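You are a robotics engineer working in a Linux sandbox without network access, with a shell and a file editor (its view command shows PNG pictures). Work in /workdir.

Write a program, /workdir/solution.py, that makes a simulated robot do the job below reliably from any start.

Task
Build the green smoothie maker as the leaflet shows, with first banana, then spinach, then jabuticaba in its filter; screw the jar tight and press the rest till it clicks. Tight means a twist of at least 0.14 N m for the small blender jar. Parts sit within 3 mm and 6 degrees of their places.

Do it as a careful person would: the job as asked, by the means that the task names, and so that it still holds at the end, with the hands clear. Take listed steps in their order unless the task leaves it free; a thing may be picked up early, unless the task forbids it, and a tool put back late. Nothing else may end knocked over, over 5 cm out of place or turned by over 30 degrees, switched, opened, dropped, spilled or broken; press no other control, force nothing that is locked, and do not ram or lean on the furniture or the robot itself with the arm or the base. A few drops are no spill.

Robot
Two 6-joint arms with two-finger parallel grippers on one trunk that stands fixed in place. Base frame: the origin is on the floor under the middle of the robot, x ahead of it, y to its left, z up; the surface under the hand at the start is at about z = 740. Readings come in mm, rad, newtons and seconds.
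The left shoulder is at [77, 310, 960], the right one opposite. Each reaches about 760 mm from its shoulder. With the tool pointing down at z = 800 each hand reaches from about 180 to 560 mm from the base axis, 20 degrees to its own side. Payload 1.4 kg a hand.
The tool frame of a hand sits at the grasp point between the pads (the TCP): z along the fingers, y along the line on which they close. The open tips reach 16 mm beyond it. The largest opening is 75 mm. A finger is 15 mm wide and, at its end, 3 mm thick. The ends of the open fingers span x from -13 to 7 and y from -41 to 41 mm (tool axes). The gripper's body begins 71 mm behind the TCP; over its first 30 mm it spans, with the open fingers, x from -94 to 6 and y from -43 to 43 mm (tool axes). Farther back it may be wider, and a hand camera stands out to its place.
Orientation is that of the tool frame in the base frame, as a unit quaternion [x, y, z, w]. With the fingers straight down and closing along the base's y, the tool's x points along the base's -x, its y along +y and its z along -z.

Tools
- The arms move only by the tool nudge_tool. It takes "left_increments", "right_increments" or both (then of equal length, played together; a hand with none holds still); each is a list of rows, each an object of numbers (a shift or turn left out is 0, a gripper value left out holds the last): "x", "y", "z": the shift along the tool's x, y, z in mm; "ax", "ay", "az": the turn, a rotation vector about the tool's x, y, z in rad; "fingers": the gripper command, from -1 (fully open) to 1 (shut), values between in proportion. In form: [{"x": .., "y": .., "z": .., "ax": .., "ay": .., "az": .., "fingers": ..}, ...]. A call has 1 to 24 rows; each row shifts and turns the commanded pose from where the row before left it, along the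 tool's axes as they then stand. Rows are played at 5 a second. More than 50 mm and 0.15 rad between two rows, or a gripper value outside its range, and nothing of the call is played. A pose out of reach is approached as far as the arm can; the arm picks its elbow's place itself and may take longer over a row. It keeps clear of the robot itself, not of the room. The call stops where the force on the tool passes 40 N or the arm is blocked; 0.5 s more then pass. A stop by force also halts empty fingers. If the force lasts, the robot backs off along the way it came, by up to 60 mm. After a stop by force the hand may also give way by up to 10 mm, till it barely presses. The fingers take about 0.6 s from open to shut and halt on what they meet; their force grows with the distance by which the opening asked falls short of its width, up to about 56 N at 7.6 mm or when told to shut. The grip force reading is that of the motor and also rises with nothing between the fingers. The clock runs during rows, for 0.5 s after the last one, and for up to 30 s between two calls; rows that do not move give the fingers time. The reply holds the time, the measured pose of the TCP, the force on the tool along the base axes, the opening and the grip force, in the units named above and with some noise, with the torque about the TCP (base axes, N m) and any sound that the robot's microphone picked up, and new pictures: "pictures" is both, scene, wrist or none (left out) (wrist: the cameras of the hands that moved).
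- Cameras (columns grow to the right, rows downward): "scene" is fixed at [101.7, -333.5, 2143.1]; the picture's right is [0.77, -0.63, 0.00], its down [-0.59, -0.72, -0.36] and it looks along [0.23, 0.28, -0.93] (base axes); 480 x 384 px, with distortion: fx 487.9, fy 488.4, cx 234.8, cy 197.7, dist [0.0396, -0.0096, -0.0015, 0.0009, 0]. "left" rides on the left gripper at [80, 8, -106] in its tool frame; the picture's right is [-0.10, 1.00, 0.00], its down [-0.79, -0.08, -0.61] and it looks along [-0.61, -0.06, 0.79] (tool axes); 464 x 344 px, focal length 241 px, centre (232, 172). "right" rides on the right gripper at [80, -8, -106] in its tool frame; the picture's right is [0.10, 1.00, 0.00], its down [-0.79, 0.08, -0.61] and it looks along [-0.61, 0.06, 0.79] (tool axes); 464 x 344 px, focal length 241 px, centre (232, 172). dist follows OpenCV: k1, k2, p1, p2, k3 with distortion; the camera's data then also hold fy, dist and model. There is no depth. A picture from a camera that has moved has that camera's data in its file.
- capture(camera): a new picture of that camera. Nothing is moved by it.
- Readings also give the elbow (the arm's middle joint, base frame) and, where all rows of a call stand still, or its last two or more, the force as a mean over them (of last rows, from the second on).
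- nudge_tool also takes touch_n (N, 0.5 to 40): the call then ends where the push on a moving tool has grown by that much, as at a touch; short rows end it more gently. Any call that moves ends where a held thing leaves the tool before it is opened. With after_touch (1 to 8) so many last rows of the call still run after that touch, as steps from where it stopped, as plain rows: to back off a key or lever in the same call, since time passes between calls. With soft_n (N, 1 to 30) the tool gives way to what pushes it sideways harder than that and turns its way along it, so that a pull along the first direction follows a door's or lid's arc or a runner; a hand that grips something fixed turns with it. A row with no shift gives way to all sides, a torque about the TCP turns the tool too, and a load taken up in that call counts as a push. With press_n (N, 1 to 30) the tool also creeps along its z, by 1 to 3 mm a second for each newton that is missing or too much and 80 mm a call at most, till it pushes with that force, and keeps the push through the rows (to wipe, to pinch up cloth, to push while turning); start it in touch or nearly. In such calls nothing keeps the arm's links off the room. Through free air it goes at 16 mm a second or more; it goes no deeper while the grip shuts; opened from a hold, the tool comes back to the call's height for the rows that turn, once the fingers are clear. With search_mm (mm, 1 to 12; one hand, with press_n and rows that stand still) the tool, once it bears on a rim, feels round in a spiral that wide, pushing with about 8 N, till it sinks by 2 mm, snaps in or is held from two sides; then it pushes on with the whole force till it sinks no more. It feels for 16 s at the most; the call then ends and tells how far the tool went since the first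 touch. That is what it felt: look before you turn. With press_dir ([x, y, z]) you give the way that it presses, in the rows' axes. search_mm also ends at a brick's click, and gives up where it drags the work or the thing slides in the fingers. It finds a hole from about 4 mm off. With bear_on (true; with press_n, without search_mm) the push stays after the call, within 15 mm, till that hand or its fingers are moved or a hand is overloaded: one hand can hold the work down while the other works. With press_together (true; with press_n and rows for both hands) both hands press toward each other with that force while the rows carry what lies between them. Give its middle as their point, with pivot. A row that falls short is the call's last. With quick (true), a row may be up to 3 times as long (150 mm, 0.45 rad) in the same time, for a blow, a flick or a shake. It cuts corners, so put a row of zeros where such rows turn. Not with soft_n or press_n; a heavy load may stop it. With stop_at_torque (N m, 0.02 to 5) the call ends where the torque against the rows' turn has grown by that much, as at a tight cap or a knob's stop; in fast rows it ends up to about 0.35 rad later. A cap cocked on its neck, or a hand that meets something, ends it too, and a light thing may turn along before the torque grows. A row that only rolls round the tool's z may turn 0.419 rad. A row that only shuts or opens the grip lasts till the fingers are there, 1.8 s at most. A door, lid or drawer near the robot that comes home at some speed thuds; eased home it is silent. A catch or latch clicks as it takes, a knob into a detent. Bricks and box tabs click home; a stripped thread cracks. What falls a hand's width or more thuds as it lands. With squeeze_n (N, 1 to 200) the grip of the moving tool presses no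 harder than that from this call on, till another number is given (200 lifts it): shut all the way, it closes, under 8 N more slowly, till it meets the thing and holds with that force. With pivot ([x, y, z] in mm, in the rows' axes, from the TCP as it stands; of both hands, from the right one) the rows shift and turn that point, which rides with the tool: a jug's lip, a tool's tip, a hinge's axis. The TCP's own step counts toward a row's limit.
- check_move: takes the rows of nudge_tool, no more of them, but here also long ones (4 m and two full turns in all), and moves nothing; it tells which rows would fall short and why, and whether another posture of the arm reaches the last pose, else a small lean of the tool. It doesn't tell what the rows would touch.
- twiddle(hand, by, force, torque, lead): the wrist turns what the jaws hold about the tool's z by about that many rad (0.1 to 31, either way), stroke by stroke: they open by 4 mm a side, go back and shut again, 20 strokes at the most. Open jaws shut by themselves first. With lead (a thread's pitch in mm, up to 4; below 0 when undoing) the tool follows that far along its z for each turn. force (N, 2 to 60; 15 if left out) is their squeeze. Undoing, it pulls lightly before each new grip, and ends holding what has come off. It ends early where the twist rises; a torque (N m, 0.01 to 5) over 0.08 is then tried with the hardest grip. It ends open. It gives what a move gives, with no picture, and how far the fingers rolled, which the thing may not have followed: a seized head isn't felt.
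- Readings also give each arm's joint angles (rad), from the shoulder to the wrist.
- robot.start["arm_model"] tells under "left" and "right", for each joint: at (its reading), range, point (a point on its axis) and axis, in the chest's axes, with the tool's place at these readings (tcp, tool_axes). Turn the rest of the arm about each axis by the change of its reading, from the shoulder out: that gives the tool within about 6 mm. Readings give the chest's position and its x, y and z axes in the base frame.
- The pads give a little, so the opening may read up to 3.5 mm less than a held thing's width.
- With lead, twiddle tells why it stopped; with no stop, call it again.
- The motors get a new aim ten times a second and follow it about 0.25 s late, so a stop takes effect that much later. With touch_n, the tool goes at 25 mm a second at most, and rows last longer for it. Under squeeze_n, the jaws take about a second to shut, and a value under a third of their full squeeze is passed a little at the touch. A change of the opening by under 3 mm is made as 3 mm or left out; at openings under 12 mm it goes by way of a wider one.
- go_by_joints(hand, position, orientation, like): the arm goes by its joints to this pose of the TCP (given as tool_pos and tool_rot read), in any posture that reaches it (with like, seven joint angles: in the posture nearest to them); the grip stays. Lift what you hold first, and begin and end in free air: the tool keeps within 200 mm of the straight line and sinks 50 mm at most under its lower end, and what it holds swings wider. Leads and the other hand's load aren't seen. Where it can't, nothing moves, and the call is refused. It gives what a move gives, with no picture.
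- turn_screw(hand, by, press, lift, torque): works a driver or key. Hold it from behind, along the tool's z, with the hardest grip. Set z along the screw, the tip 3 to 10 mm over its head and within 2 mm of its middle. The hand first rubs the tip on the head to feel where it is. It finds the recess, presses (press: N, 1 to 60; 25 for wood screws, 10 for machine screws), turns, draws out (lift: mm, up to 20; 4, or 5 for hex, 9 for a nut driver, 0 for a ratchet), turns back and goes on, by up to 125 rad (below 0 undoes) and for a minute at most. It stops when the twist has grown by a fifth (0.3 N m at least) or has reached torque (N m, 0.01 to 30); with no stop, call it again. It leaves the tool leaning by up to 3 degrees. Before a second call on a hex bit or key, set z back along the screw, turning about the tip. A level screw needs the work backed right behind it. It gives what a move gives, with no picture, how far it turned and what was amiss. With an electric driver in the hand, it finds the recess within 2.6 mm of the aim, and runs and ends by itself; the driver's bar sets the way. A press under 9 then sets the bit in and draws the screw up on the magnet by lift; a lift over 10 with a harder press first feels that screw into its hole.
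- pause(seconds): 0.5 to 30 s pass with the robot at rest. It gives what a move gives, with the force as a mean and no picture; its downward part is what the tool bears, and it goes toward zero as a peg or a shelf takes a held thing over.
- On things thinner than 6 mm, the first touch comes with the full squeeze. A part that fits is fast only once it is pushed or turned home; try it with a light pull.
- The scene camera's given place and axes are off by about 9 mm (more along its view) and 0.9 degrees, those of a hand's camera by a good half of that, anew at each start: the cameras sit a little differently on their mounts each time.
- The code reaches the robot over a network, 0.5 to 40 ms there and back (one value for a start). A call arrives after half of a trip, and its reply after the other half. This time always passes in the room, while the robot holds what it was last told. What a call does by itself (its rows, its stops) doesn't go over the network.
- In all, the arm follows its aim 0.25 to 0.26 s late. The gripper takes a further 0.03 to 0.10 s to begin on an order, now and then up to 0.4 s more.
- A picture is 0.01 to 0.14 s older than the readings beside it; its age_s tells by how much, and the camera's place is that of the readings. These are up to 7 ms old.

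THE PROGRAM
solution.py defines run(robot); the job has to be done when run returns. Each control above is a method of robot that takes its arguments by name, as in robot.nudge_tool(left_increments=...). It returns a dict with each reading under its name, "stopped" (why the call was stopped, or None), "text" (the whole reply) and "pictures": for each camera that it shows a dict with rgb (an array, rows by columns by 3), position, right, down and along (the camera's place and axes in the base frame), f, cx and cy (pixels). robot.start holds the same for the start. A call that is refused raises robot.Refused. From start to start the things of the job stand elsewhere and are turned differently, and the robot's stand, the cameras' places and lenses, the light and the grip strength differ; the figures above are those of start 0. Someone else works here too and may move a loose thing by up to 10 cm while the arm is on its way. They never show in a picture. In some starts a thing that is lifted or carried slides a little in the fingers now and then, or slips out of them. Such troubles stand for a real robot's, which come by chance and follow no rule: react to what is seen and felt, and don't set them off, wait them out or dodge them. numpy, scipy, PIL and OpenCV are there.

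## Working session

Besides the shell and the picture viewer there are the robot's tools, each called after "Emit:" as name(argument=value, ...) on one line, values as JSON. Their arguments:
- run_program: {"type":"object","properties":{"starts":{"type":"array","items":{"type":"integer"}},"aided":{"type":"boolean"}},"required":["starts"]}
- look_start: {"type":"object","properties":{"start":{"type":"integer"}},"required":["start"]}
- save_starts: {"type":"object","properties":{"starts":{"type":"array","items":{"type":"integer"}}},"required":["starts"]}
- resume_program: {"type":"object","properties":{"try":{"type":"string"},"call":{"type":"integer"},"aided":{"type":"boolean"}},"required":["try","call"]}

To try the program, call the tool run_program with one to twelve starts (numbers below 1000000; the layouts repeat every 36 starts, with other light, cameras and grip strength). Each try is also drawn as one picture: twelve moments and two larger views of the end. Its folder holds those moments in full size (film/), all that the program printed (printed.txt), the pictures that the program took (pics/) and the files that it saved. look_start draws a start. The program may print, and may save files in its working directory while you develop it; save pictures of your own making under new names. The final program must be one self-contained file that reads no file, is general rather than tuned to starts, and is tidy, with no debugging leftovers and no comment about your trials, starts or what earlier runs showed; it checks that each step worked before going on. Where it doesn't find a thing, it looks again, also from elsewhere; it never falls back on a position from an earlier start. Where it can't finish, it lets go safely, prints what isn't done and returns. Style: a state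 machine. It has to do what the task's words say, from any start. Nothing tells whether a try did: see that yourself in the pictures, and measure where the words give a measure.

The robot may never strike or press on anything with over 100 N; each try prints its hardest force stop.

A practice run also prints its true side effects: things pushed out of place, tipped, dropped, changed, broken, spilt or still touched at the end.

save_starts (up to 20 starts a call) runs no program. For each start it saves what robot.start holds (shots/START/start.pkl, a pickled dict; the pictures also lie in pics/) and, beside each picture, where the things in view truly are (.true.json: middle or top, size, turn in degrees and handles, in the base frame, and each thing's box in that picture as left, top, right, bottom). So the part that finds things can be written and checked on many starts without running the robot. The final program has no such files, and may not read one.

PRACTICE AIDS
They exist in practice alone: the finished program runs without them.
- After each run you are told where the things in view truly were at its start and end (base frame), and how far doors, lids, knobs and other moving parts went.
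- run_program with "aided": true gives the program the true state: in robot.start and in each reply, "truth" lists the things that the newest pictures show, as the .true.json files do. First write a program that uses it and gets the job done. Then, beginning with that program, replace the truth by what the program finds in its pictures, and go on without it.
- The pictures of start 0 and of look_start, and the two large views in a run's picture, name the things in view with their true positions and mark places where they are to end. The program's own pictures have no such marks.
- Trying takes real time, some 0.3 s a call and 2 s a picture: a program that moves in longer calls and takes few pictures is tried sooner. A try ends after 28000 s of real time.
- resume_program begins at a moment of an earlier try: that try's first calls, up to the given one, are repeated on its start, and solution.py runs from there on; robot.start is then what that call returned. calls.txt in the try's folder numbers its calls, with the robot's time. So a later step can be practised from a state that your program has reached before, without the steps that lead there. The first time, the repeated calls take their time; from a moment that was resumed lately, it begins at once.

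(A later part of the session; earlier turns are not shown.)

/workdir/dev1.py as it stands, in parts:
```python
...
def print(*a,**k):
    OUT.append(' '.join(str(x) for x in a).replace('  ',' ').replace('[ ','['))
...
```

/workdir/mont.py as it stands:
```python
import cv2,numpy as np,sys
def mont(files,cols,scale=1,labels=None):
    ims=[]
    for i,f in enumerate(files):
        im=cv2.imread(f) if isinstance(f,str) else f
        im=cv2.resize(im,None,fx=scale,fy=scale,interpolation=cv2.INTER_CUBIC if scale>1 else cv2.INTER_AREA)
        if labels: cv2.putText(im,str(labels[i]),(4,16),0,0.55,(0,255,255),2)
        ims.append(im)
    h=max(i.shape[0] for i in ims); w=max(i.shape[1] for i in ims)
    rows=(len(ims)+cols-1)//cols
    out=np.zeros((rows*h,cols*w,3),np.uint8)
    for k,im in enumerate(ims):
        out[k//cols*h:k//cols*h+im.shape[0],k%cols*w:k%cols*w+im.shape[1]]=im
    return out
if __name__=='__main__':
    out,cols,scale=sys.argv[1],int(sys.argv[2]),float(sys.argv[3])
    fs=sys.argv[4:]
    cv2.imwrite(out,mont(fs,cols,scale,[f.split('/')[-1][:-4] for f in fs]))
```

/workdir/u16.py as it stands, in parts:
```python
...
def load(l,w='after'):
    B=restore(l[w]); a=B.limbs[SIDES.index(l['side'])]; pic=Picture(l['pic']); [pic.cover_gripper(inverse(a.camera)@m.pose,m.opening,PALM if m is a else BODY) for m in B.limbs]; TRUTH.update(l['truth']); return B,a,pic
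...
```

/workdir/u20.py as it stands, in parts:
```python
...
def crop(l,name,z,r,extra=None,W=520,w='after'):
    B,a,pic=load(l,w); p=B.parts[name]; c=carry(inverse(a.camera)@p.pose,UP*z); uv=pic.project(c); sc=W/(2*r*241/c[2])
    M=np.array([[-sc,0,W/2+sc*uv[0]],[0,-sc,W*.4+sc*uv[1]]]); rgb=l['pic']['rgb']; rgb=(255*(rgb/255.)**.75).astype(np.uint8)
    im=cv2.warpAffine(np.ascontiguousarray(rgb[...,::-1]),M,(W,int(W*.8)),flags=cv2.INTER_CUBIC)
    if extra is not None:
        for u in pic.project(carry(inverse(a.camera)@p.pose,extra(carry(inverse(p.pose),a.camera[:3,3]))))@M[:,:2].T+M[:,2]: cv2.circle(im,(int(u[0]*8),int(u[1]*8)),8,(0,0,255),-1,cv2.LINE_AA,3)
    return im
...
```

```bash
cd /workdir && sed -n 300,600p src/f_job.py; cat dev1.py; cat build.sh rep.sh mk.py
```

```text
        return State.CARRY

    # ------------------------------------------------------------ setting in

    def holding(self, foot, yaw, elbow=0.75):
        """The tool pose that holds the part upright with its foot at this point, or as nearly as the arm reaches."""
        part = self.part
        up = part.local[:3, 2]
        ahead = unit(np.cross((0, 1, 0), up))
        axes = turn(yaw * UP) @ np.array([ahead, np.cross(up, ahead), up])
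        pivot = foot + min(part.shape.radius, part.shape.height / 2) * UP
        return self.worker.leaned(pose_of(axes, foot - axes @ part.local[:3, 3]), pivot, elbow)

    def held_at(self, height, beside=0):
        elbow = 0.75 if height > self.step.mouth or self.step.name in BALLS else 0.62
        return self.holding(self.on_axis(height) + beside, self.worker.toward(self.base.foot, self.aside), elbow)

    @property
    def hover(self):
        return max(self.top + 25, self.step.mouth + 15)

    def slide(self, height, pace, beside=0):
        """Moves the held part along the base's axis."""
        start = self.off_seat(0)[2]
        heights = np.linspace(start, height, int(abs(height - start) / 25) + 2)[1:]
        self.worker.go(*(self.held_at(z, beside) for z in heights), pace=pace)

    def watch_held(self):
        if not self.gripping():
            raise Trouble(f"the {self.step.name} has left the fingers")
        if not self.watch() and not self.watch(leeway=8):
            raise Trouble(f"the {self.step.name} is not seen in the fingers")

    def carry(self):
        self.observe()
        self.worker.travel(self.held_at(self.hover), pace=25)
        self.watch_held()
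        while self.off_seat(self.step.mouth)[2] > 90:
            self.slide(self.off_seat(70)[2], pace=8)
            self.watch_held()
        self.slide(self.step.mouth + 4, pace=6)
        return State.INSERT

    def line_up(self, beside):
        for _ in range(4):
            self.watch_held()
            if np.linalg.norm(change_between(self.worker.pose, self.held_at(self.step.mouth, beside))
                              * (1, 1, 0.4, 40, 40, 0)) < 1.1:
                break
            self.slide(self.step.mouth, 3, beside)

    def insert(self):
        arm, step = self.worker, self.step
        arm.clicked = False
        for beside in (0, 0, *(2.5 * heading(2.5 * k) for k in range(5))):
            self.line_up(beside)
            self.slide(step.down - 1, 2, beside)
            if step.touch:
                arm.push(step.touch)
            self.watch()
            self.sank = self.off_seat(step.down)[2] < 3
            if self.sank:
                if step.face and not step.wall:
                    arm.press(CLICK_FORCE)
                return State.RELEASE
            if step.touch:
                arm.push(-step.weight)
            self.slide(step.mouth, 3, beside)
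        raise Trouble(f"the {step.name} does not go in")

    def release(self):
        arm, step = self.worker, self.step
        if arm.effort.any():
            arm.push(0)
        self.seat(step.seat, spread(1.5, 2, 2))
        arm.set_fingers(max(arm.opening, step.width) + (7 if self.part.shape.rubber else 15))
        arm.rise(self.on_axis(self.top + 20)[2])
        return State.TAMP if step.face and not arm.clicked else State.CHECK

    def tamp(self):
        arm, part = self.worker, self.part
        height, opening = self.step.face

        def over(gap):
            point = part.foot + (height + gap) * UP
            pose = fingertips_at(point, arm.toward(point), self.pitch, ahead=6 if self.step.wall else 0)
            return arm.leaned(pose, point, 0.62)

        arm.go(over(self.top - self.step.seat - height + 15), pace=15, opening=opening)
        self.watch()
        arm.go(over(6), pace=8)
        arm.go(over(-1), pace=3)
        arm.push(3)
        for newtons in (CLICK_FORCE, CLICK_FORCE + 4):
            if not arm.clicked:
                arm.press(newtons)
        arm.push(0)
        arm.rise(self.on_axis(self.top + 20)[2])
        if not arm.clicked:
            raise Trouble(f"the {part.name} does not click")
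        return State.CHECK

    def check(self):
        part, step = self.part, self.step
        if step.name not in FRUIT:
            seen = self.watch() or self.watch(leeway=7)
            if seen and (np.linalg.norm(self.off_seat(step.seat)) > 4.5 or tilt_of(part.pose) > 8):
                raise Trouble(f"the {step.name} sits askew")
            if not seen and not (self.sank and step.touch):
                raise Trouble(f"the {step.name} is not seen in its place")
        self.seat(step.seat, spread(0.5, 1, 0.5))
        return State.SCREW if step.name == "jar" else State.ADVANCE

    def advance(self):
        self.todo.pop(0)
        self.tries = 0
        return State.LOCATE if self.todo else State.FINISH

    # ------------------------------------------------------------ screwing the jar on

    def astride(self, swing, depth, pitch):
        """The worker's pose with the jar's wall between its fingers, which reach so deep below the rim."""
        jar, flare = self.part, self.step.flare
        return fingertips_at(jar.foot + (jar.shape.height - depth) * UP, self.worker.toward(jar.foot) + 0.25 - swing,
                             pitch, flare * depth - 49, 0.55 * max(depth, 0), flare)

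    def over_rim(self):
        arm = self.worker
        self.pitch = next((pitch for pitch in range(56, 76, 2) if all(
            arm.reaches(self.astride(swing, -6, pitch), 0.7) for swing in (0, STROKE))), 76)
        arm.go(self.astride(0, -8, self.pitch), pace=25, opening=24)

    def stroke(self, angle, till_tight=False):
        """Turns the jar clockwise by its rim, pushing it toward its seat. Tells whether it came tight."""
        arm, jar, seat = self.worker, self.part, self.on_axis(6)
        self.over_rim()
        self.belief.sight(arm.look(), jar, 0)
        arm.settle(self.astride(0, 7, self.pitch), pace=5)
        arm.set_fingers(0, squeeze_n=self.step.squeeze)
        if not self.gripping():
            raise Trouble("the fingers missed the jar's rim")
        arm.push(7, seat)
        start, twists, tight = arm.pose, [], False
        poses = [turned_about(seat, -turned * UP) @ start for turned in np.linspace(0, angle, int(angle / 0.08) + 2)[1:]]
        for along in [[pose] for pose in poses] if till_tight else [poses]:
            arm.push(7, seat, along, pace=8 if till_tight else 18)
            twists.append(arm.twist_about(seat))
            tight = till_tight and len(twists) > 1 and np.mean(twists[-2:]) > np.median(self.free_twists) + TIGHT
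            if tight:
                break
        turned = -change_between(start, arm.pose)[5] - STROKE_LOSS
        self.handle, self.screwed = self.handle - turned, self.screwed + turned
        if self.screwed < 1.8 * np.pi:
            self.free_twists.append(twists[-1])
        self.seat(self.step.seat - THREAD_PITCH * min(self.screwed / (2 * np.pi), 1), spread(0.7, 1, 0.5))
        arm.push(0)
        arm.set_fingers(24)
        arm.rise(jar.foot[2] + jar.shape.height + 6)
        return tight

    def spin(self, angle):
        count = int(np.ceil(angle / (STROKE - STROKE_LOSS)))
        for _ in range(count):
            self.stroke(angle / count + STROKE_LOSS)

    def screw(self):
        """Runs the jar down its thread, and leaves the handle where it will stay clear of a hand on the collar."""
        self.observer, self.worker = self.arms
        self.observe()
        self.handle = None if not self.screwed else self.handle
        self.find_handle([arm.look() for arm in self.arms])
        angle = max(5 * (STROKE - STROKE_LOSS) - self.screwed - 0.01, 0)
        if not -1.2 < wrapped(self.handle - angle) < 1.0:
            angle = angle + (self.handle - angle - 0.8) % (2 * np.pi)
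        self.spin(angle)
        return State.TIGHTEN

    def tighten(self):
        """The collar would turn with the jar, so the other hand holds it down."""
        holder = self.observer
        yaw = holder.toward(self.base.foot) - 0.2

        def over(back, gap):
            return fingertips_at(self.on_axis(47 + gap), yaw, 68, ahead=-26 - back)

        self.over_rim()
        for back, gap, pace in ((90, 40, 35), (25, 12, 15), (0, 6, 6)):
            holder.settle(over(back, gap), pace) if not back else holder.go(over(back, gap), pace=pace)
            self.sight_landmarks(holder.look(), LANDMARKS[:2])
        holder.go(over(0, 0), pace=3)
        holder.push(10.5)
        tight, room = False, wrapped(self.handle) + 2.3
        while room > 0.3 and not tight:
            tight = self.stroke(min(STROKE, room), till_tight=True)
            room -= STROKE - STROKE_LOSS
        holder.push(0)
        holder.go(over(10, 10), over(90, 40), pace=12)
        if not tight:
            raise Trouble("the jar is not tight yet")
        self.seat(30, spread(0.5, 1, 0.5))
        return State.FACE

    def face(self):
        """Turns the tight jar on with its collar, till the handle stands a quarter turn from the knob."""
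        for attempt in range(3):
            for arm in self.arms:
                self.post(arm, 60)
            views = [arm.look() for arm in self.arms]
            for view in views:
                self.sight_landmarks(view, LANDMARKS[:2])
            self.find_handle(views)
            knob = BEARINGS[sum(self.belief.rate_bearings(view, self.base, KNOB) for view in views).argmax()]
            angle = (self.handle - knob - np.pi / 2 + 0.12) % (2 * np.pi) - 0.12
            if angle < 0.06 or attempt == 2:
                break
            self.spin(angle - 0.1 if angle > STROKE else angle)
        self.seat(30, spread(0.5, 1, 0.5))
        return State.ADVANCE

    # ------------------------------------------------------------ when something goes wrong

    def recover(self):
        self.tries += 1
        if self.tries > MOST_TRIES:
            return State.GIVE_UP
        if not self.base.found:
            return State.SURVEY
        arm, part, step = self.worker, self.part, self.step
        if part.carrier is arm:
            on_axis = np.linalg.norm(self.off_seat(0)[:2]) < 15
            if self.gripping():
                arm.push(-step.weight)
                if on_axis:
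                    self.slide(self.hover, pace=6)
                return State.PUT_BACK if self.tries % 3 == 0 else State.CARRY
            if on_axis:
                return State.RELEASE
            self.belief.put(part, pose_of(position=(*part.foot[:2], part.shape.rests_at)), spread(30, 5))
        self.let_go()
        if part.carrier is self.base:
            self.observe()
            return {State.RELEASE: State.CHECK, State.TIGHTEN: State.SCREW}.get(self.failed, self.failed)
        return State.LOCATE

    def put_back(self):
        arm, part = self.worker, self.part
        arm.travel(self.holding(self.origin + 30 * UP, self.yaw), pace=25)
        arm.go(self.holding(self.origin, self.yaw), pace=4)
        arm.push(0)
        self.belief.put(part, pose_of(position=self.origin), spread(3, 1, 0.3))
        self.let_go()
        return State.LOCATE

    def let_go(self):
        """Takes both hands off whatever they touch."""
        for arm in (self.worker, self.observer):
            if arm.effort.any():
                arm.push(0)
            if arm.opening < self.step.width + 10:
                arm.set_fingers(self.step.width + 15)
            if arm.clearance(arm.pose) < 10:
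                tip = carry(arm.pose, CORNER)
                if arm is self.observer:
                    arm.go(shifted(arm.pose, 30 * UP - 90 * heading(arm.toward(tip))), pace=10)
                elif np.linalg.norm((tip - self.base.foot)[:2]) < 70:
                    arm.rise(self.on_axis(self.top + 20)[2])
                else:
                    arm.rise(tip[2] + 45)

    def give_up(self):
        if self.part.carrier is self.worker and self.gripping():
            if np.linalg.norm(self.off_seat(0)[:2]) < 15:
                self.slide(self.hover, pace=6)
            self.put_back()
        else:
            self.let_go()
        return State.FINISH

    def finish(self):
        for arm in (self.worker, self.observer):
            arm.travel(next(pose for posted, pose in self.lookouts()[0] if posted is arm))
        return State.END


def run(robot):
    Job(robot).run()


# ================================================================ development harness
import pickle, base64, zlib, time, io, traceback
np.set_printoptions(precision=1, suppress=True, linewidth=200)
NAMES={'green motor base':'base','jar pad':'pad','impeller plate':'impeller','gasket':'gasket','filter tube':'filter','banana chunk':'banana','frozen spinach ball':'spinach','frozen jabuticaba':'jabuticaba','drive clutch':'clutch','jar collar':'collar','small blender jar':'jar','black jar lid':'lid','filler cap':'cap'}
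GOES=[]; TRUTH={}; CALLS=[]; OUT=[]; LOOKS=[]; MARKS={}; DEV={}
def print(*a,**k):
    OUT.append(' '.join(str(x) for x in a).replace('  ',' ').replace('[ ','['))
def note(s):
    OUT[-1]+=' '+s.replace('  ',' ').replace('[ ','[')
def true_foot(n):
    t=TRUTH[n]; p=np.array(t['centre'],float)-UP*(SHAPES[n].height/2 if n!='base' else -39); a=np.radians(t['yaw'])
    if n=='base': p+=4*heading(a+np.pi/2)
    if n=='jar': p-=19*heading(a)
    return p
class Spy:
    def __init__(s,robot):
        s.r=robot; s.start=robot.start; s.Refused=robot.Refused; s.n=0; s.t=0; s.note(robot.start)
    def note(s,o):
        s.t=o.get('t',s.t)
        for t in o.get('truth') or []:
            if t['name'] in NAMES:
                n=NAMES[t['name']]; old=true_foot(n) if n in TRUTH else None; TRUTH[n]=dict(t,call=s.n); job=DEV.get('job')
                if old is not None and job and not isinstance(job.parts[n].carrier,Limb) and job.parts[n].carrier is None and np.linalg.norm(true_foot(n)-old)>5:
                    print('!! TRUTH moved',n,old,'->',true_foot(n),'tilt',t['tilt'],'yaw',t['yaw'])
    def __getattr__(s,name):
        f=getattr(s.r,name)
        def call(**kw):
            o=f(**kw); s.n+=1; s.note(o); CALLS.append((s.n,name,kw,{k:v for k,v in o.items() if k not in ('pictures','truth','text')}))
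            if name=='capture': s.last=o['pictures'][kw['camera']]
            else:
                extra=[l for l in o['text'].split('\n') if l.strip() and not l.startswith(('left_','right_','t:','chest','left joints','right joints','stops so far','taken'))]
                opts={k:v for k,v in kw.items() if 'increments' not in k}
                if o['stopped'] or opts or extra:
                    side='left' if 'left_increments' in kw else 'right'
                    print('   #%d t%.0f'%(s.n,o['t']),side[0],opts or '','f',np.array(o[side+'_ft_force']),'w',o[side+'_grip_width'],'gf',o[side+'_gripper_force'],'|',' '.join(extra)[:300])
            return o
        return call
class Packer(pickle.Pickler):
    def persistent_id(s,o):
        if isinstance(o,Spy): return ('robot',)
        if isinstance(o,State): return ('state',o.name)
        if isinstance(o,Step): return ('step',o.name)
        if isinstance(o,Shape): return ('shape',next(n for n,v in SHAPES.items() if v is o))
        if isinstance(o,type) and globals().get(o.__name__) is o and o.__name__ in ('Job','Arm','Belief','Part','Chain'): return ('class',o.__name__)
    def reducer_override(s,o):
        if type(o).__name__ in ('Job','Arm','Belief','Part','Chain'): return (object.__new__,(type(o),),{k:v for k,v in o.__dict__.items() if k!='picture'})
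        return NotImplemented
def pack(job):
    f=io.BytesIO(); Packer(f).dump(job); return zlib.compress(f.getvalue())
def unpack(data,robot=None):
    u=pickle.Unpickler(io.BytesIO(zlib.decompress(data)))
    class U(pickle.Unpickler):
        def persistent_load(s,p): return {'robot':lambda:robot,'state':lambda:State[p[1]],'step':lambda:next(x for x in STEPS if x.name==p[1]),'shape':lambda:SHAPES[p[1]],'class':lambda:globals()[p[1]]}[p[0]]()
    job=U(io.BytesIO(zlib.decompress(data))).load()
    for a in job.arms: a.offset,a.slope,a.play,a.seat,a.shift=np.split(a.errors,[6,12,18,24])
    return job
def wrap(cls,name):
    def deco(g):
        f=getattr(cls,name); setattr(cls,name,lambda *a,**k: g(f,*a,**k))
    return deco
def tell(job,n):
    p=job.parts[n]; t=TRUTH.get(n)
    if not p.found: return
    rel=p.carrier is not None and np.linalg.norm((p.foot-job.base.foot)[:2])<40
    s='   %s est %s tilt %.1f'%(n,p.foot-job.base.foot*rel,tilt_of(p.pose))
    if t and 'base' in TRUTH:
        tf=true_foot(n)-true_foot('base')*rel; s+=' | err %s true tilt %d yaw %d%s'%(p.foot-job.base.foot*rel-tf,t['tilt'],t['yaw'],'' if t['call']>=job.robot.n-1 else ' (old)')
    print(s)
def instrument():
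    @wrap(Arm,'look')
    def _(f,arm):
        v=f(arm); r=arm.robot; print('  look%d #%d %s:'%(len(LOOKS),r.n,arm.side[0]))
        LOOKS.append(dict(call=r.n,side=arm.side,pic=r.last,job=pack(DEV['job']),truth=dict(TRUTH))); return v
    @wrap(Arm,'go')
    def _(f,arm,*goals,**k):
        rec=dict(side=arm.side,state=DEV['job'].state.name,step=DEV['job'].todo[0].name if DEV['job'].todo else '',call=arm.robot.n,q0=arm.angles,m0=arm.motors,lag0=arm.lag,p0=arm.pose,goal=goals[-1],qg=arm.angles_for(goals[-1])[0],effort=arm.effort,pace=k.get('pace',35))
        f(arm,*goals,**k); rec.update(q1=arm.angles,m1=arm.motors,lag1=arm.lag,p1=arm.pose,call1=arm.robot.n); GOES.append(rec)
    @wrap(Belief,'fit')
    def _(f,B,view,part,**k):
        s=f(B,view,part,**k); DEV.setdefault('fits',[]).append(s); return s
    @wrap(Belief,'sight')
    def _(f,B,view,part,leeway=3.):
        DEV['fits']=[]; before=inverse(view.camera)@part.pose if part.found else None; ok=f(B,view,part,leeway); F=DEV['fits']
        if F:
            d=np.linalg.norm((inverse(view.camera)@part.pose)[:3,3]-before[:3,3])
            note('%s%s %.2f%s%s'%('' if ok else '-',part.name[:4],F[0].share,'/%.2f'%F[1].share if len(F)>1 and F[1].share>F[0].share+.05 else '','(%.0f)'%d if d>1.5 else ''))
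        return ok
    @wrap(Belief,'search')
    def _(f,B,views,part,h):
        ok=f(B,views,part,h)
        if ok or len(views)>1 or part.found:
            e=part.foot-true_foot(part.name) if ok and part.name in TRUTH else None
            print('   search',part.name,len(views),ok,'%.2f'%getattr(B,'rating',0),*(('err',e,'WRONG' if np.linalg.norm(e[:2])>35 else '') if e is not None else ()))
        return ok
    @wrap(Job,'watch')
    def _(f,job,**k):
        ok=f(job,**k); tell(job,job.step.name); return ok
    @wrap(Job,'plan_grip')
    def _(f,job):
        f(job); print('   grip swing %.2f pitch %d aside %.0f'%(job.yaw-job.worker.toward(job.part.foot,job.aside),job.pitch,job.aside)); tell(job,job.step.name)
    @wrap(Job,'find_handle')
    def _(f,job,views):
        h=job.handle; f(job,views); print('   handle',None if h is None else round(np.degrees(wrapped(h))),'->',round(np.degrees(job.handle)),'true',TRUTH.get('jar',{}).get('yaw'),'base',TRUTH.get('base',{}).get('yaw'))
    @wrap(Arm,'twist_about')
    def _(f,arm,p):
        t=f(arm,p); note('tw%.2f'%t); return t
    @wrap(Job,'stroke')
    def _(f,job,angle,till_tight=False):
        t=f(job,angle,till_tight); j,c=TRUTH.get('jar'),TRUTH.get('collar')
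        print('   stroke %.0f pitch %d screwed %.0f handle %.0f'%(np.degrees(angle),job.pitch,np.degrees(job.screwed),np.degrees(wrapped(job.handle))),t,*(('before: jar',j['yaw'],'tilt',j['tilt'],j['foot_top_z'][0]-832,'coll',c['yaw'],c['foot_top_z'][0]-832) if j and c else ())); return t
    def state(f,job):
        r=job.robot; name='%s %s'%(job.state.name,job.todo[0].name if job.todo else '')
        print('== %s #%d t%.0f try%d'%(name,r.n,r.t,job.tries)); MARKS[r.n,name]=dict(call=r.n,job=pack(job),truth=dict(TRUTH))
        if name.strip()==globals().get('STOP_AT') or r.t>globals().get('STOP_T',1e9): return State.END
        s=f(job)
        if job.state is State.SURVEY:
            print('   '+' '.join('%s %s'%(n[:4],(p.foot-true_foot(n)).round().astype(int) if p.found and n in TRUTH else p.foot.round() if p.found else 'MISSING') for n,p in job.parts.items()))
        if job.state is State.GRASP and s is State.CARRY: print('   in hand',job.part.local[:3,3],'axis',job.part.local[:3,2]*57.3); tell(job,job.step.name)
        return s
    for st in State:
        if st is not State.END: wrap(Job,st.name.lower())(state)
def run(robot):
    r=Spy(robot); t0=time.perf_counter(); instrument()
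    if 'SAVED' in globals():
        m=pickle.loads(base64.b64decode(SAVED)); TRUTH.update({**m['truth'],**TRUTH}); r.n=m['call']; job=unpack(m['job'],r)
        for a in job.arms: a.read(r.start)
    else: job=Job(r)
    DEV['job']=job
    try:
        if 'experiment' in globals(): experiment(job)
        else: job.run()
    except Exception: print(traceback.format_exc())
    finally:
        print('END t%.0f calls %d looks %d real %.0f cpu %.0f'%(r.t,r.n,len(LOOKS),time.perf_counter()-t0,time.process_time()))
        if 'base' in TRUTH:
            for n,t in TRUTH.items(): print('  final',n,true_foot(n)-true_foot('base')*(n!='base'),'tilt',t['tilt'],'yaw',t['yaw'],'@',t['call'])
        if not globals().get('DRY'):
            pickle.dump(GOES,open('goes.pkl','wb')); pickle.dump(LOOKS,open('looks.pkl','wb')); pickle.dump(CALLS,open('calls.pkl','wb')); pickle.dump(MARKS,open('marks.pkl','wb')); open('log.txt','w').write('\n'.join(OUT)+'\n')
#!/bin/bash
# build.sh [extra files...] -> solution.py (dev build when extras are given)
cd /workdir; cat src/[a-z]_*.py "$@" > solution.py; cat src/[a-z]_*.py > core.py; python3 -m py_compile solution.py
#!/bin/bash
# rep.sh RUN : troubles of each start
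for d in runs/$1_*; do echo "### $d $(grep '^END' $d/log.txt)"; grep -n -v "^ \|^==\|^END" $d/log.txt | cut -c1-${2:-190} | head -${3:-14}; done
# mk.py RUNGLOB CALL [exp.py...] : build solution.py that resumes from the (last) mark at that call
import sys,pickle,glob,base64,subprocess
run=glob.glob('runs/%s*'%sys.argv[1])[0]; M=pickle.load(open(run+'/marks.pkl','rb')); k=[k for k in M if k[0]==int(sys.argv[2])][-1]
open('saved.py','w').write('SAVED=%r\n'%base64.b64encode(pickle.dumps(M[k])))
subprocess.run(['./build.sh','dev1.py','saved.py']+sys.argv[3:]); print(run,k)
```

```bash
cd /workdir && ./rep.sh 040 260 8; ls runs | tail -12
```

```text
### runs/040_start0 END t300 calls 202 looks 85 real 590 cpu 85
158:locate: the left arm fell short: row 20 (row 20: the arm would meet the robot's body; short by 13.0 mm and 0.0 rad)
163:locate: the left arm fell short: row 1 (row 1: the arm would meet the robot's body; short by 8.0 mm and 0.0 rad)
168:locate: the left arm fell short: row 1 (row 1: the arm would meet the robot's body; short by 8.0 mm and 0.0 rad)
173:locate: the left arm fell short: row 1 (row 1: the arm would meet the robot's body; short by 8.0 mm and 0.0 rad)
178:locate: the left arm fell short: row 1 (row 1: the arm would meet the robot's body; short by 8.0 mm and 0.0 rad)
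183:locate: the left arm fell short: row 1 (row 1: the arm would meet the robot's body; short by 8.0 mm and 0.0 rad)
188:locate: the left arm fell short: row 1 (row 1: the arm would meet the robot's body; short by 8.0 mm and 0.0 rad)
192:Not done: impeller, gasket, jar, filter, banana, spinach, jabuticaba, lid, cap.
### runs/040_start1 END t1636 calls 1017 looks 370 real 2514 cpu 221
271:screw: the fingers missed the jar's rim
430:insert: the filter is not seen in the fingers
714:The smoothie maker is built.
### runs/040_start2 END t1431 calls 846 looks 278 real 2048 cpu 181
569:The smoothie maker is built.
### runs/040_start3 END t898 calls 569 looks 197 real 1435 cpu 141
187:!! TRUTH moved gasket [447. 201. 755.] -> [449. 194. 755.] tilt 0 yaw -91.0
281:tighten: the left arm fell short: stopped in row 15 (left hand): the arm was blocked (hand on something outside); the commanded pose is now the measured one
305:!! TRUTH moved base [532.  17.6 832. ] -> [527.  19.1 832. ] tilt 0 yaw -88.0
393:locate: the right arm fell short: row 21 (row 21: the arm would meet the robot's body; short by 19.0 mm and 0.0 rad)
398:locate: the right arm fell short: row 1 (row 1: the arm would meet the robot's body; short by 7.0 mm and 0.0 rad)
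403:locate: the right arm fell short: row 1 (row 1: the arm would meet the robot's body; short by 9.0 mm and 0.0 rad)
408:locate: the right arm fell short: row 1 (row 1: the arm would meet the robot's body; short by 8.0 mm and 0.0 rad)
413:locate: the right arm fell short: row 1 (row 1: the arm would meet the robot's body; short by 8.0 mm and 0.0 rad)
### runs/040_start4 END t287 calls 185 looks 71 real 561 cpu 82
137:locate: the left arm fell short: row 19 (row 19: the arm would meet the robot's body; short by 27.0 mm and 0.0 rad)
142:locate: the left arm fell short: row 1 (row 1: the arm would meet the robot's body; short by 11.0 mm and 0.017 rad)
147:locate: the left arm fell short: row 1 (row 1: the arm would meet the robot's body; short by 10.0 mm and 0.017 rad)
152:locate: the left arm fell short: row 1 (row 1: the arm would meet the robot's body; short by 10.0 mm and 0.017 rad)
157:locate: the left arm fell short: row 1 (row 1: the arm would meet the robot's body; short by 10.0 mm and 0.017 rad)
162:locate: the left arm fell short: row 1 (row 1: the arm would meet the robot's body; short by 11.0 mm and 0.017 rad)
167:locate: the left arm fell short: row 1 (row 1: the arm would meet the robot's body; short by 10.0 mm and 0.017 rad)
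171:Not done: impeller, gasket, jar, filter, banana, spinach, jabuticaba, lid, cap.
### runs/040_start5 END t1332 calls 851 looks 295 real 1973 cpu 188
202:!! TRUTH moved gasket [451. 215. 755.] -> [455. 208. 757.] tilt 2 yaw -88.0
373:insert: the filter is not seen in the fingers
546:!! TRUTH moved cap [548. -388. 748.] -> [541. -318. 748.] tilt 0 yaw -110.0
594:The smoothie maker is built.
### runs/040_start6 END t300 calls 201 looks 79 real 547 cpu 75
149:!! TRUTH moved impeller [355. 365. 748.] -> [345. 337. 748.] tilt 0 yaw -92.0
154:seek: the left arm fell short: row 8 (row 8: the arm would meet the robot's body; short by 15.0 mm and 0.0 rad)
161:seek: the left arm fell short: row 4 (row 4: the arm would meet the robot's body; short by 22.0 mm and 0.017 rad)
168:seek: the left arm fell short: row 3 (row 3: the arm would meet the robot's body; short by 7.0 mm and 0.0 rad)
176:Not done: impeller, gasket, jar, filter, banana, spinach, jabuticaba, lid, cap.
### runs/040_start7 END t459 calls 330 looks 147 real 854 cpu 109
117:!! TRUTH moved base [576.  62.7 832. ] -> [569.  65.6 833. ] tilt 1 yaw -96.0
121:check: the base is not seen where it was
125:!! TRUTH moved base [571.  67.7 837. ] -> [571.  62.7 832. ] tilt 0 yaw -95.0
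127:recover: the right arm fell short: row 3 (row 3: the arm would meet the other arm; short by 17.0 mm and 0.052 rad)
168:tamp: the collar does not click
184:locate: the left arm fell short: row 20 (row 20: the arm would meet the robot's body; short by 12.0 mm and 0.0 rad)
262:check: the gasket sits askew
269:check: the gasket sits askew
038_start5
038_start6
038_start7
039_start0
040_start0
040_start1
040_start2
040_start3
040_start4
040_start5
040_start6
040_start7
```

```bash
cd /workdir && sed -n 70,132p runs/040_start7/log.txt | cut -c1-220
```

```text
 look37 #92 l: base 0.61 clut 0.67
  clutch est [1.4 0.5 17.5] tilt 0.2 | err [1.4 -0.9 -1. ] true tilt 1 yaw -97
 look38 #94 r: base 0.80
 look39 #95 l: base 0.63 clut 0.69
  clutch est [-0.1 -1.1 14.8] tilt 0.3 | err [0.9 -0.5 -0.7] true tilt 1 yaw -97
 look40 #97 r: base 0.79 -clut 0.00
 look41 #98 l: base 0.65 clut 0.65
  clutch est [-1.8 -0.3 13.6] tilt 0.3 | err [0.2 -0.6 -0.9] true tilt 1 yaw -97
 look42 #102 r: base 0.77
 look43 #103 l: base 0.67(2) clut 0.52
  clutch est [0.4 -0.3 0.9] tilt 0.3 | err [0.4 -0.7 -0.6] true tilt 1 yaw -97
  #104 t177 l f [-4.3 1.1 -1.7] w 24.7 gf 35.4 | heard: snap
== RELEASE clutch #104 t177 try0
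== CHECK clutch #108 t183 try0
 look44 #109 r: base 0.79 clut 0.72
 look45 #110 l: base 0.63 clut 0.65
  clutch est [-0.1 -0.4 0.5] tilt 0.8 | err [-0.1 -0.7 0. ] true tilt 0 yaw -97
== ADVANCE clutch #110 t183 try0
== LOCATE pad #110 t183 try0
 look46 #111 r: base 0.79
 look47 #114 l: pad 0.62(2) gask 0.52 coll 0.86 lid 0.59
== GRASP pad #114 t189 try0
  grip swing 0.00 pitch 26 aside -34
  pad est [434.7 382.7 755.1] tilt 0.2 | err [-0.3 -1.3 0.1] true tilt 0 yaw -89
 look48 #117 l: pad 0.63
 look49 #119 l: pad 0.59
 look50 #122 l: pad 0.58
  #123 t202 l {'squeeze_n': 14} f [-1.6 -0.7 0.1] w 30.4 gf 14.0 | 
 look51 #126 l: pad 0.71
  in hand [3.3 32.4 16.5] axis [-24.8  0.3 -51.7]
  pad est [430.6 380.8 786.8] tilt 0.5 | err [-0.4 -2.2 0.8] true tilt 1 yaw -90
== CARRY pad #126 t204 try0
 look52 #127 r: base 0.81
 look53 #131 r: base 0.54 pad 0.71(2)
 look54 #132 l: base 0.48 pad 0.70
  pad est [-3.4 -2.6 40.2] tilt 1.0 | err [0.6 -1.  0.2] true tilt 2 yaw -127
== INSERT pad #133 t216 try0
 look55 #134 r: base 0.47 pad 0.70
 look56 #135 l: base 0.41 pad 0.61
  pad est [-0.4 -2.2 19.1] tilt 0.3 | err [-0.4 -0.5 0.1] true tilt 1 yaw -127
 look57 #137 r: base 0.47 pad 0.71
 look58 #138 l: base 0.43 pad 0.62
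  pad est [0.1 -0.5 16. ] tilt 0.4 | err [0.1 -0.9 -0. ] true tilt 1 yaw -127
 look59 #140 r: base 0.49 pad 0.47
 look60 #141 l: base 0.46 pad 0.70
  pad est [1.3 -0.5 12.9] tilt 0.4 | err [-0.7 -0.9 -0.1] true tilt 1 yaw -127
== RELEASE pad #141 t221 try0
!! TRUTH moved base [576.  62.7 832. ] -> [569.  65.6 833. ] tilt 1 yaw -96.0
  #143 t229 l f [-2.9 1.2 -6. ] w 33.3 gf 0.0 | heard: pop
== CHECK pad #143 t229 try0
 look61 #144 r: -base 0.14/0.47
check: the base is not seen where it was
== RECOVER pad #144 t229 try0
 look62 #146 r: -base 0.12/0.23
  search base 1 False -0.18
!! TRUTH moved base [571.  67.7 837. ] -> [571.  62.7 832. ] tilt 0 yaw -95.0
  #147 t238 r f [-1.1 -2.4 -1.6] w 75.1 gf 0.1 | right hand out of reach, approached as far as the arm can: row 3 (row 3: the arm would meet the other arm; short by 17.0 mm and 0.052 rad)
recover: the right arm fell short: row 3 (row 3: the arm would meet the other arm; short by 17.0 mm and 0.052 rad)
== RECOVER pad #147 t238 try1
 look63 #150 r: base 0.68(4)
== CHECK pad #150 t240 try2
 look64 #151 r: base 0.68 pad 0.80
 look65 #152 l: base 0.28/0.61(6) pad 0.69
```

```bash
cd /workdir && cat > t_body.py <<'E'
import pickle,glob,numpy as np
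np.set_printoptions(precision=2,suppress=True,linewidth=200)
for d in sorted(glob.glob('runs/040_*')):
    C=pickle.load(open(d+'/calls.pkl','rb'))
    n=0
    for c in C:
        o=c[3]
        k=[x for x in o if 'out of reach' in x]
        if k and n<2:
            n+=1
            side='left' if 'left_increments' in c[2] else 'right'
            print(d[-6:],c[0],side,o[side+'_tool_pos'],o[side+'_elbow'],o[side+'_joint angles'],o[k[0]][:70])
E
python3 t_body.py
```

```text
start0 186 left [272.5, 323.6, 915.9] [-49.9, 283.0, 1189.1] [-0.155, -0.52, 0.0, 2.496, 0.668, 1.529, 0.061] row 20 (row 20: the arm would meet the robot's body; short by 13.0 mm 
start0 188 left [272.5, 323.6, 915.9] [-49.9, 283.0, 1189.1] [-0.157, -0.52, 0.0, 2.496, 0.668, 1.527, 0.061] row 1 (row 1: the arm would meet the robot's body; short by 8.0 mm and
start3 553 right [266.4, -277.9, 938.3] [-70.2, -316.0, 1177.0] [0.124, -0.607, 0.0, 2.459, 0.749, 1.6, 0.028] row 21 (row 21: the arm would meet the robot's body; short by 19.0 mm 
start3 555 right [265.8, -277.7, 935.4] [-69.0, -316.0, 1177.0] [0.122, -0.602, 0.0, 2.466, 0.744, 1.597, 0.028] row 1 (row 1: the arm would meet the robot's body; short by 7.0 mm and
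start4 169 left [265.0, 297.2, 926.0] [-56.9, 301.9, 1186.1] [0.019, -0.545, 0.0, 2.459, 0.752, 1.59, 0.049] row 19 (row 19: the arm would meet the robot's body; short by 27.0 mm 
start4 171 left [265.0, 297.2, 926.0] [-56.9, 301.9, 1186.1] [0.019, -0.543, 0.0, 2.459, 0.752, 1.59, 0.051] row 1 (row 1: the arm would meet the robot's body; short by 11.0 mm an
start6 183 left [270.7, 346.4, 882.4] [-51.9, 272.1, 1186.1] [-0.241, -0.539, 0.0, 2.663, 0.454, 1.541, 0.007] row 8 (row 8: the arm would meet the robot's body; short by 15.0 mm an
start6 188 left [276.8, 345.5, 901.6] [-41.1, 276.9, 1193.2] [-0.222, -0.487, 0.0, 2.543, 0.571, 1.559, 0.028] row 4 (row 4: the arm would meet the robot's body; short by 22.0 mm an
start7 147 right [456.9, -36.8, 987.1] [152.0, -242.9, 1208.9] [0.557, 0.342, 0.0, 1.494, 0.637, 1.436, -0.204] row 3 (row 3: the arm would meet the other arm; short by 17.0 mm and 0
start7 223 left [274.9, 341.3, 904.6] [-47.8, 284.0, 1190.0] [-0.143, -0.51, 0.0, 2.543, 0.586, 1.637, 0.024] row 20 (row 20: the arm would meet the robot's body; short by 12.0 mm 
```

```bash
cd /workdir && cat devlib.py | head -60; ls runs/040_start7 runs/040_start7/film runs/040_start7/pics | head -60; sed -n 140,146p runs/040_start7/calls.txt | cut -c1-300
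```

```text
from core import *
import pickle,glob
from mont import mont
np.set_printoptions(precision=2,suppress=True,linewidth=180)
NAMES={'green motor base':'base','jar pad':'pad','impeller plate':'impeller','gasket':'gasket','filter tube':'filter','banana chunk':'banana','frozen spinach ball':'spinach','frozen jabuticaba':'jabuticaba','drive clutch':'clutch','jar collar':'collar','small blender jar':'jar','black jar lid':'lid','filler cap':'cap'}
def true_places(things):
    out={}
    for t in things:
        if t['name'] in NAMES:
            n=NAMES[t['name']]; p=np.array([*t['centre'][:2],t['foot_top_z'][0]],float); a=np.radians(t['yaw'])
            if n=='base': p+=4*heading(a+np.pi/2)
            if n=='jar': p-=19*heading(a)
            out[n]=p
    return out
def overlay(rgb,spots,sc=2,cols=None):
    im=cv2.resize((255*(rgb[:,:,::-1]/255.)**.65).astype(np.uint8),None,fx=sc,fy=sc,interpolation=cv2.INTER_CUBIC)
    for i,u in enumerate(spots): cv2.circle(im,tuple(np.round((np.clip(u,-99,999)+.5)*sc-.5).astype(int)),1,(0,255,0) if cols is None else cols[i],-1)
    return cv2.rotate(im,cv2.ROTATE_180)
runs/040_start7:
calls.pkl
calls.txt
film
film.png
goes.pkl
log.txt
looks.pkl
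marks.pkl
pics
printed.txt
solution.py

runs/040_start7/film:
00_0s.png
01_25s.png
02_81s.png
03_100s.png
04_120s.png
05_151s.png
06_180s.png
07_227s.png
08_269s.png
09_318s.png
10_397s.png
11_459s.png

runs/040_start7/pics:
000_left.json
000_left.png
000_right.json
000_right.png
000_scene.json
000_scene.png
003_left.json
003_left.png
007_right.json
007_right.png
009_left.json
009_left.png
013_left.json
013_left.png
017_left.json
017_left.png
021_left.json
021_left.png
023_right.json
023_right.png
027_right.json
027_right.png
030_right.json
030_right.png
034_right.json
034_right.png
038_left.json
038_left.png
042_left.json
042_left.png
046_left.json
046_left.png
140 220.7 s capture
141 221.0 s capture
142 227.3 s nudge_tool
143 229.2 s nudge_tool
144 229.2 s capture
145 235.3 s nudge_tool
146 235.3 s capture
```

```bash
cd /workdir && cat > show2.py <<'E'
# show2.py RUN i,j,k [overlay names] : montage of logged looks (camera turned upright)
import sys,pickle,glob,cv2,numpy as np
run=glob.glob('runs/%s*'%sys.argv[1])[0]; L=pickle.load(open(run+'/looks.pkl','rb'))
ims=[]; crop=[int(v) for v in sys.argv[3].split(',')] if len(sys.argv)>3 else None
for i in map(int,sys.argv[2].split(',')):
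    rgb=L[i]['pic']['rgb']; im=cv2.rotate((255*(rgb[:,:,::-1]/255.)**.65).astype(np.uint8),cv2.ROTATE_180)
    if crop: im=im[crop[1]:crop[3],crop[0]:crop[2]]
    sc=640/im.shape[1]; im=cv2.resize(im,None,fx=sc,fy=sc,interpolation=cv2.INTER_CUBIC)
    cv2.putText(im,'%d %s'%(i,L[i]['side']),(5,20),0,.7,(0,255,255),2); ims.append(im)
n=min(len(ims),2 if len(ims)<=4 else 3)
while len(ims)%n: ims.append(ims[0]*0)
cv2.imwrite('v.png',np.vstack([np.hstack(ims[i:i+n]) for i in range(0,len(ims),n)]))
E
python3 show2.py 040_start7 59,60,61,62
```

```text
(no output)
```

View /workdir/v.png

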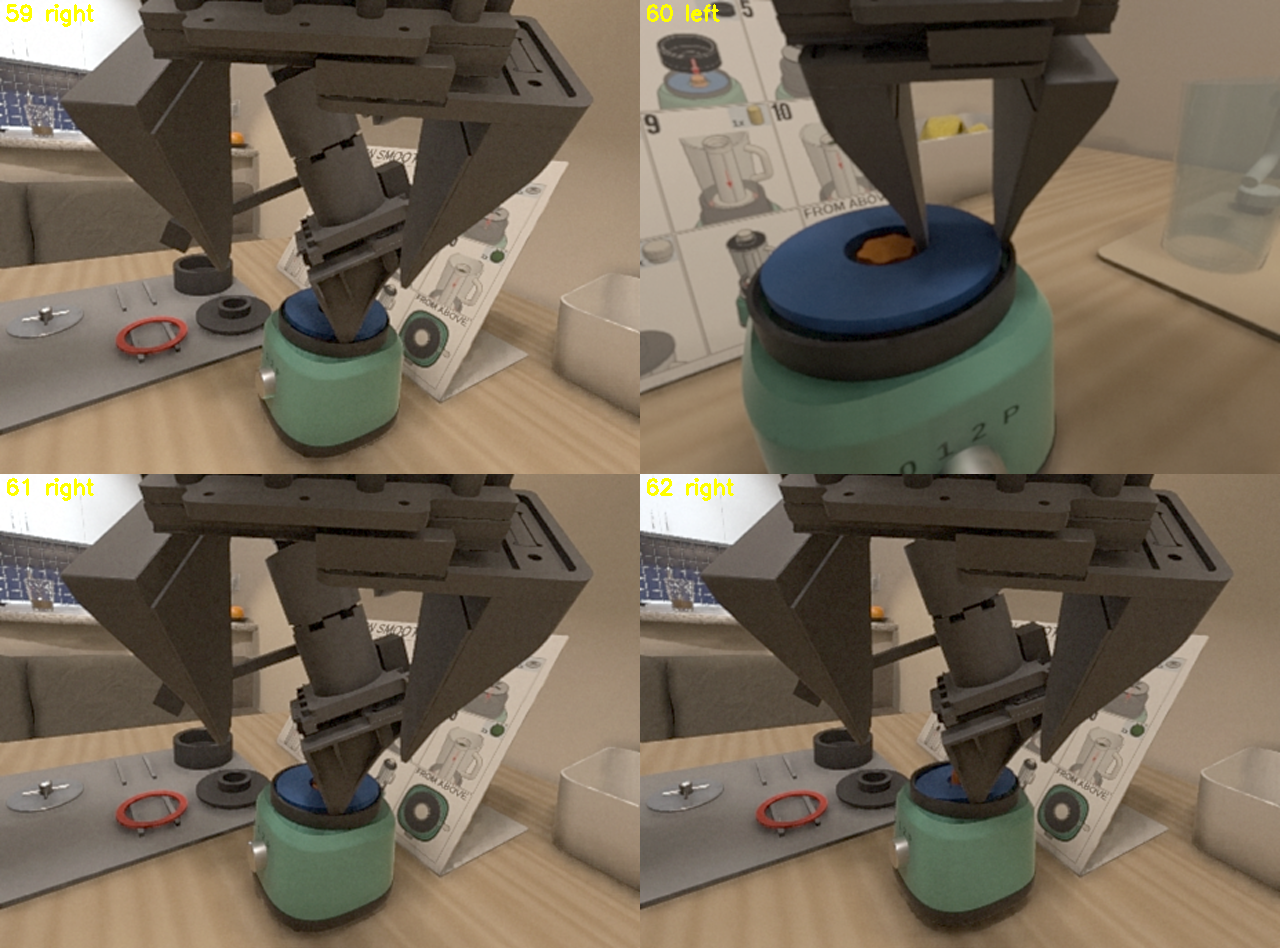

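```bash
cd /workdir && cat > t_go.py <<'E'
import pickle,glob,numpy as np,sys
import matplotlib; matplotlib.use('Agg'); import matplotlib.pyplot as plt
np.set_printoptions(precision=1,suppress=True,linewidth=200)
G=[]
for i,d in enumerate(sorted(glob.glob('runs/%s_*'%sys.argv[1]))):
    for g in pickle.load(open(d+'/goes.pkl','rb')): g['run']=i; G.append(g)
G=[g for g in G if not g['effort'].any() and g['state'] in ('GRASP','INSERT','CARRY','SCREW','FACE') and g['pace']<=8]
print(len(G))
fig,ax=plt.subplots(3,2,figsize=(14,11))
for j,a in enumerate(ax.ravel()):
    dq=np.array([g['qg'][j]-g['q0'][j] for g in G])*1e3; e=np.array([g['q1'][j]-g['qg'][j] for g in G])*1e3
    a.scatter(np.arcsinh(dq/2),e,c=[g['run'] for g in G],cmap='tab10',s=8); a.set_ylim(-12,12); a.grid(); a.set_title('J%d err mrad vs asinh(dq/2)'%j)
plt.tight_layout(); plt.savefig('v.png',dpi=80)
E
python3 t_go.py 040
```

```text
Traceback (most recent call last):
  File "/workdir/t_go.py", line 2, in <module>
    import matplotlib; matplotlib.use('Agg'); import matplotlib.pyplot as plt
    ^^^^^^^^^^^^^^^^^
ModuleNotFoundError: No module named 'matplotlib'
```

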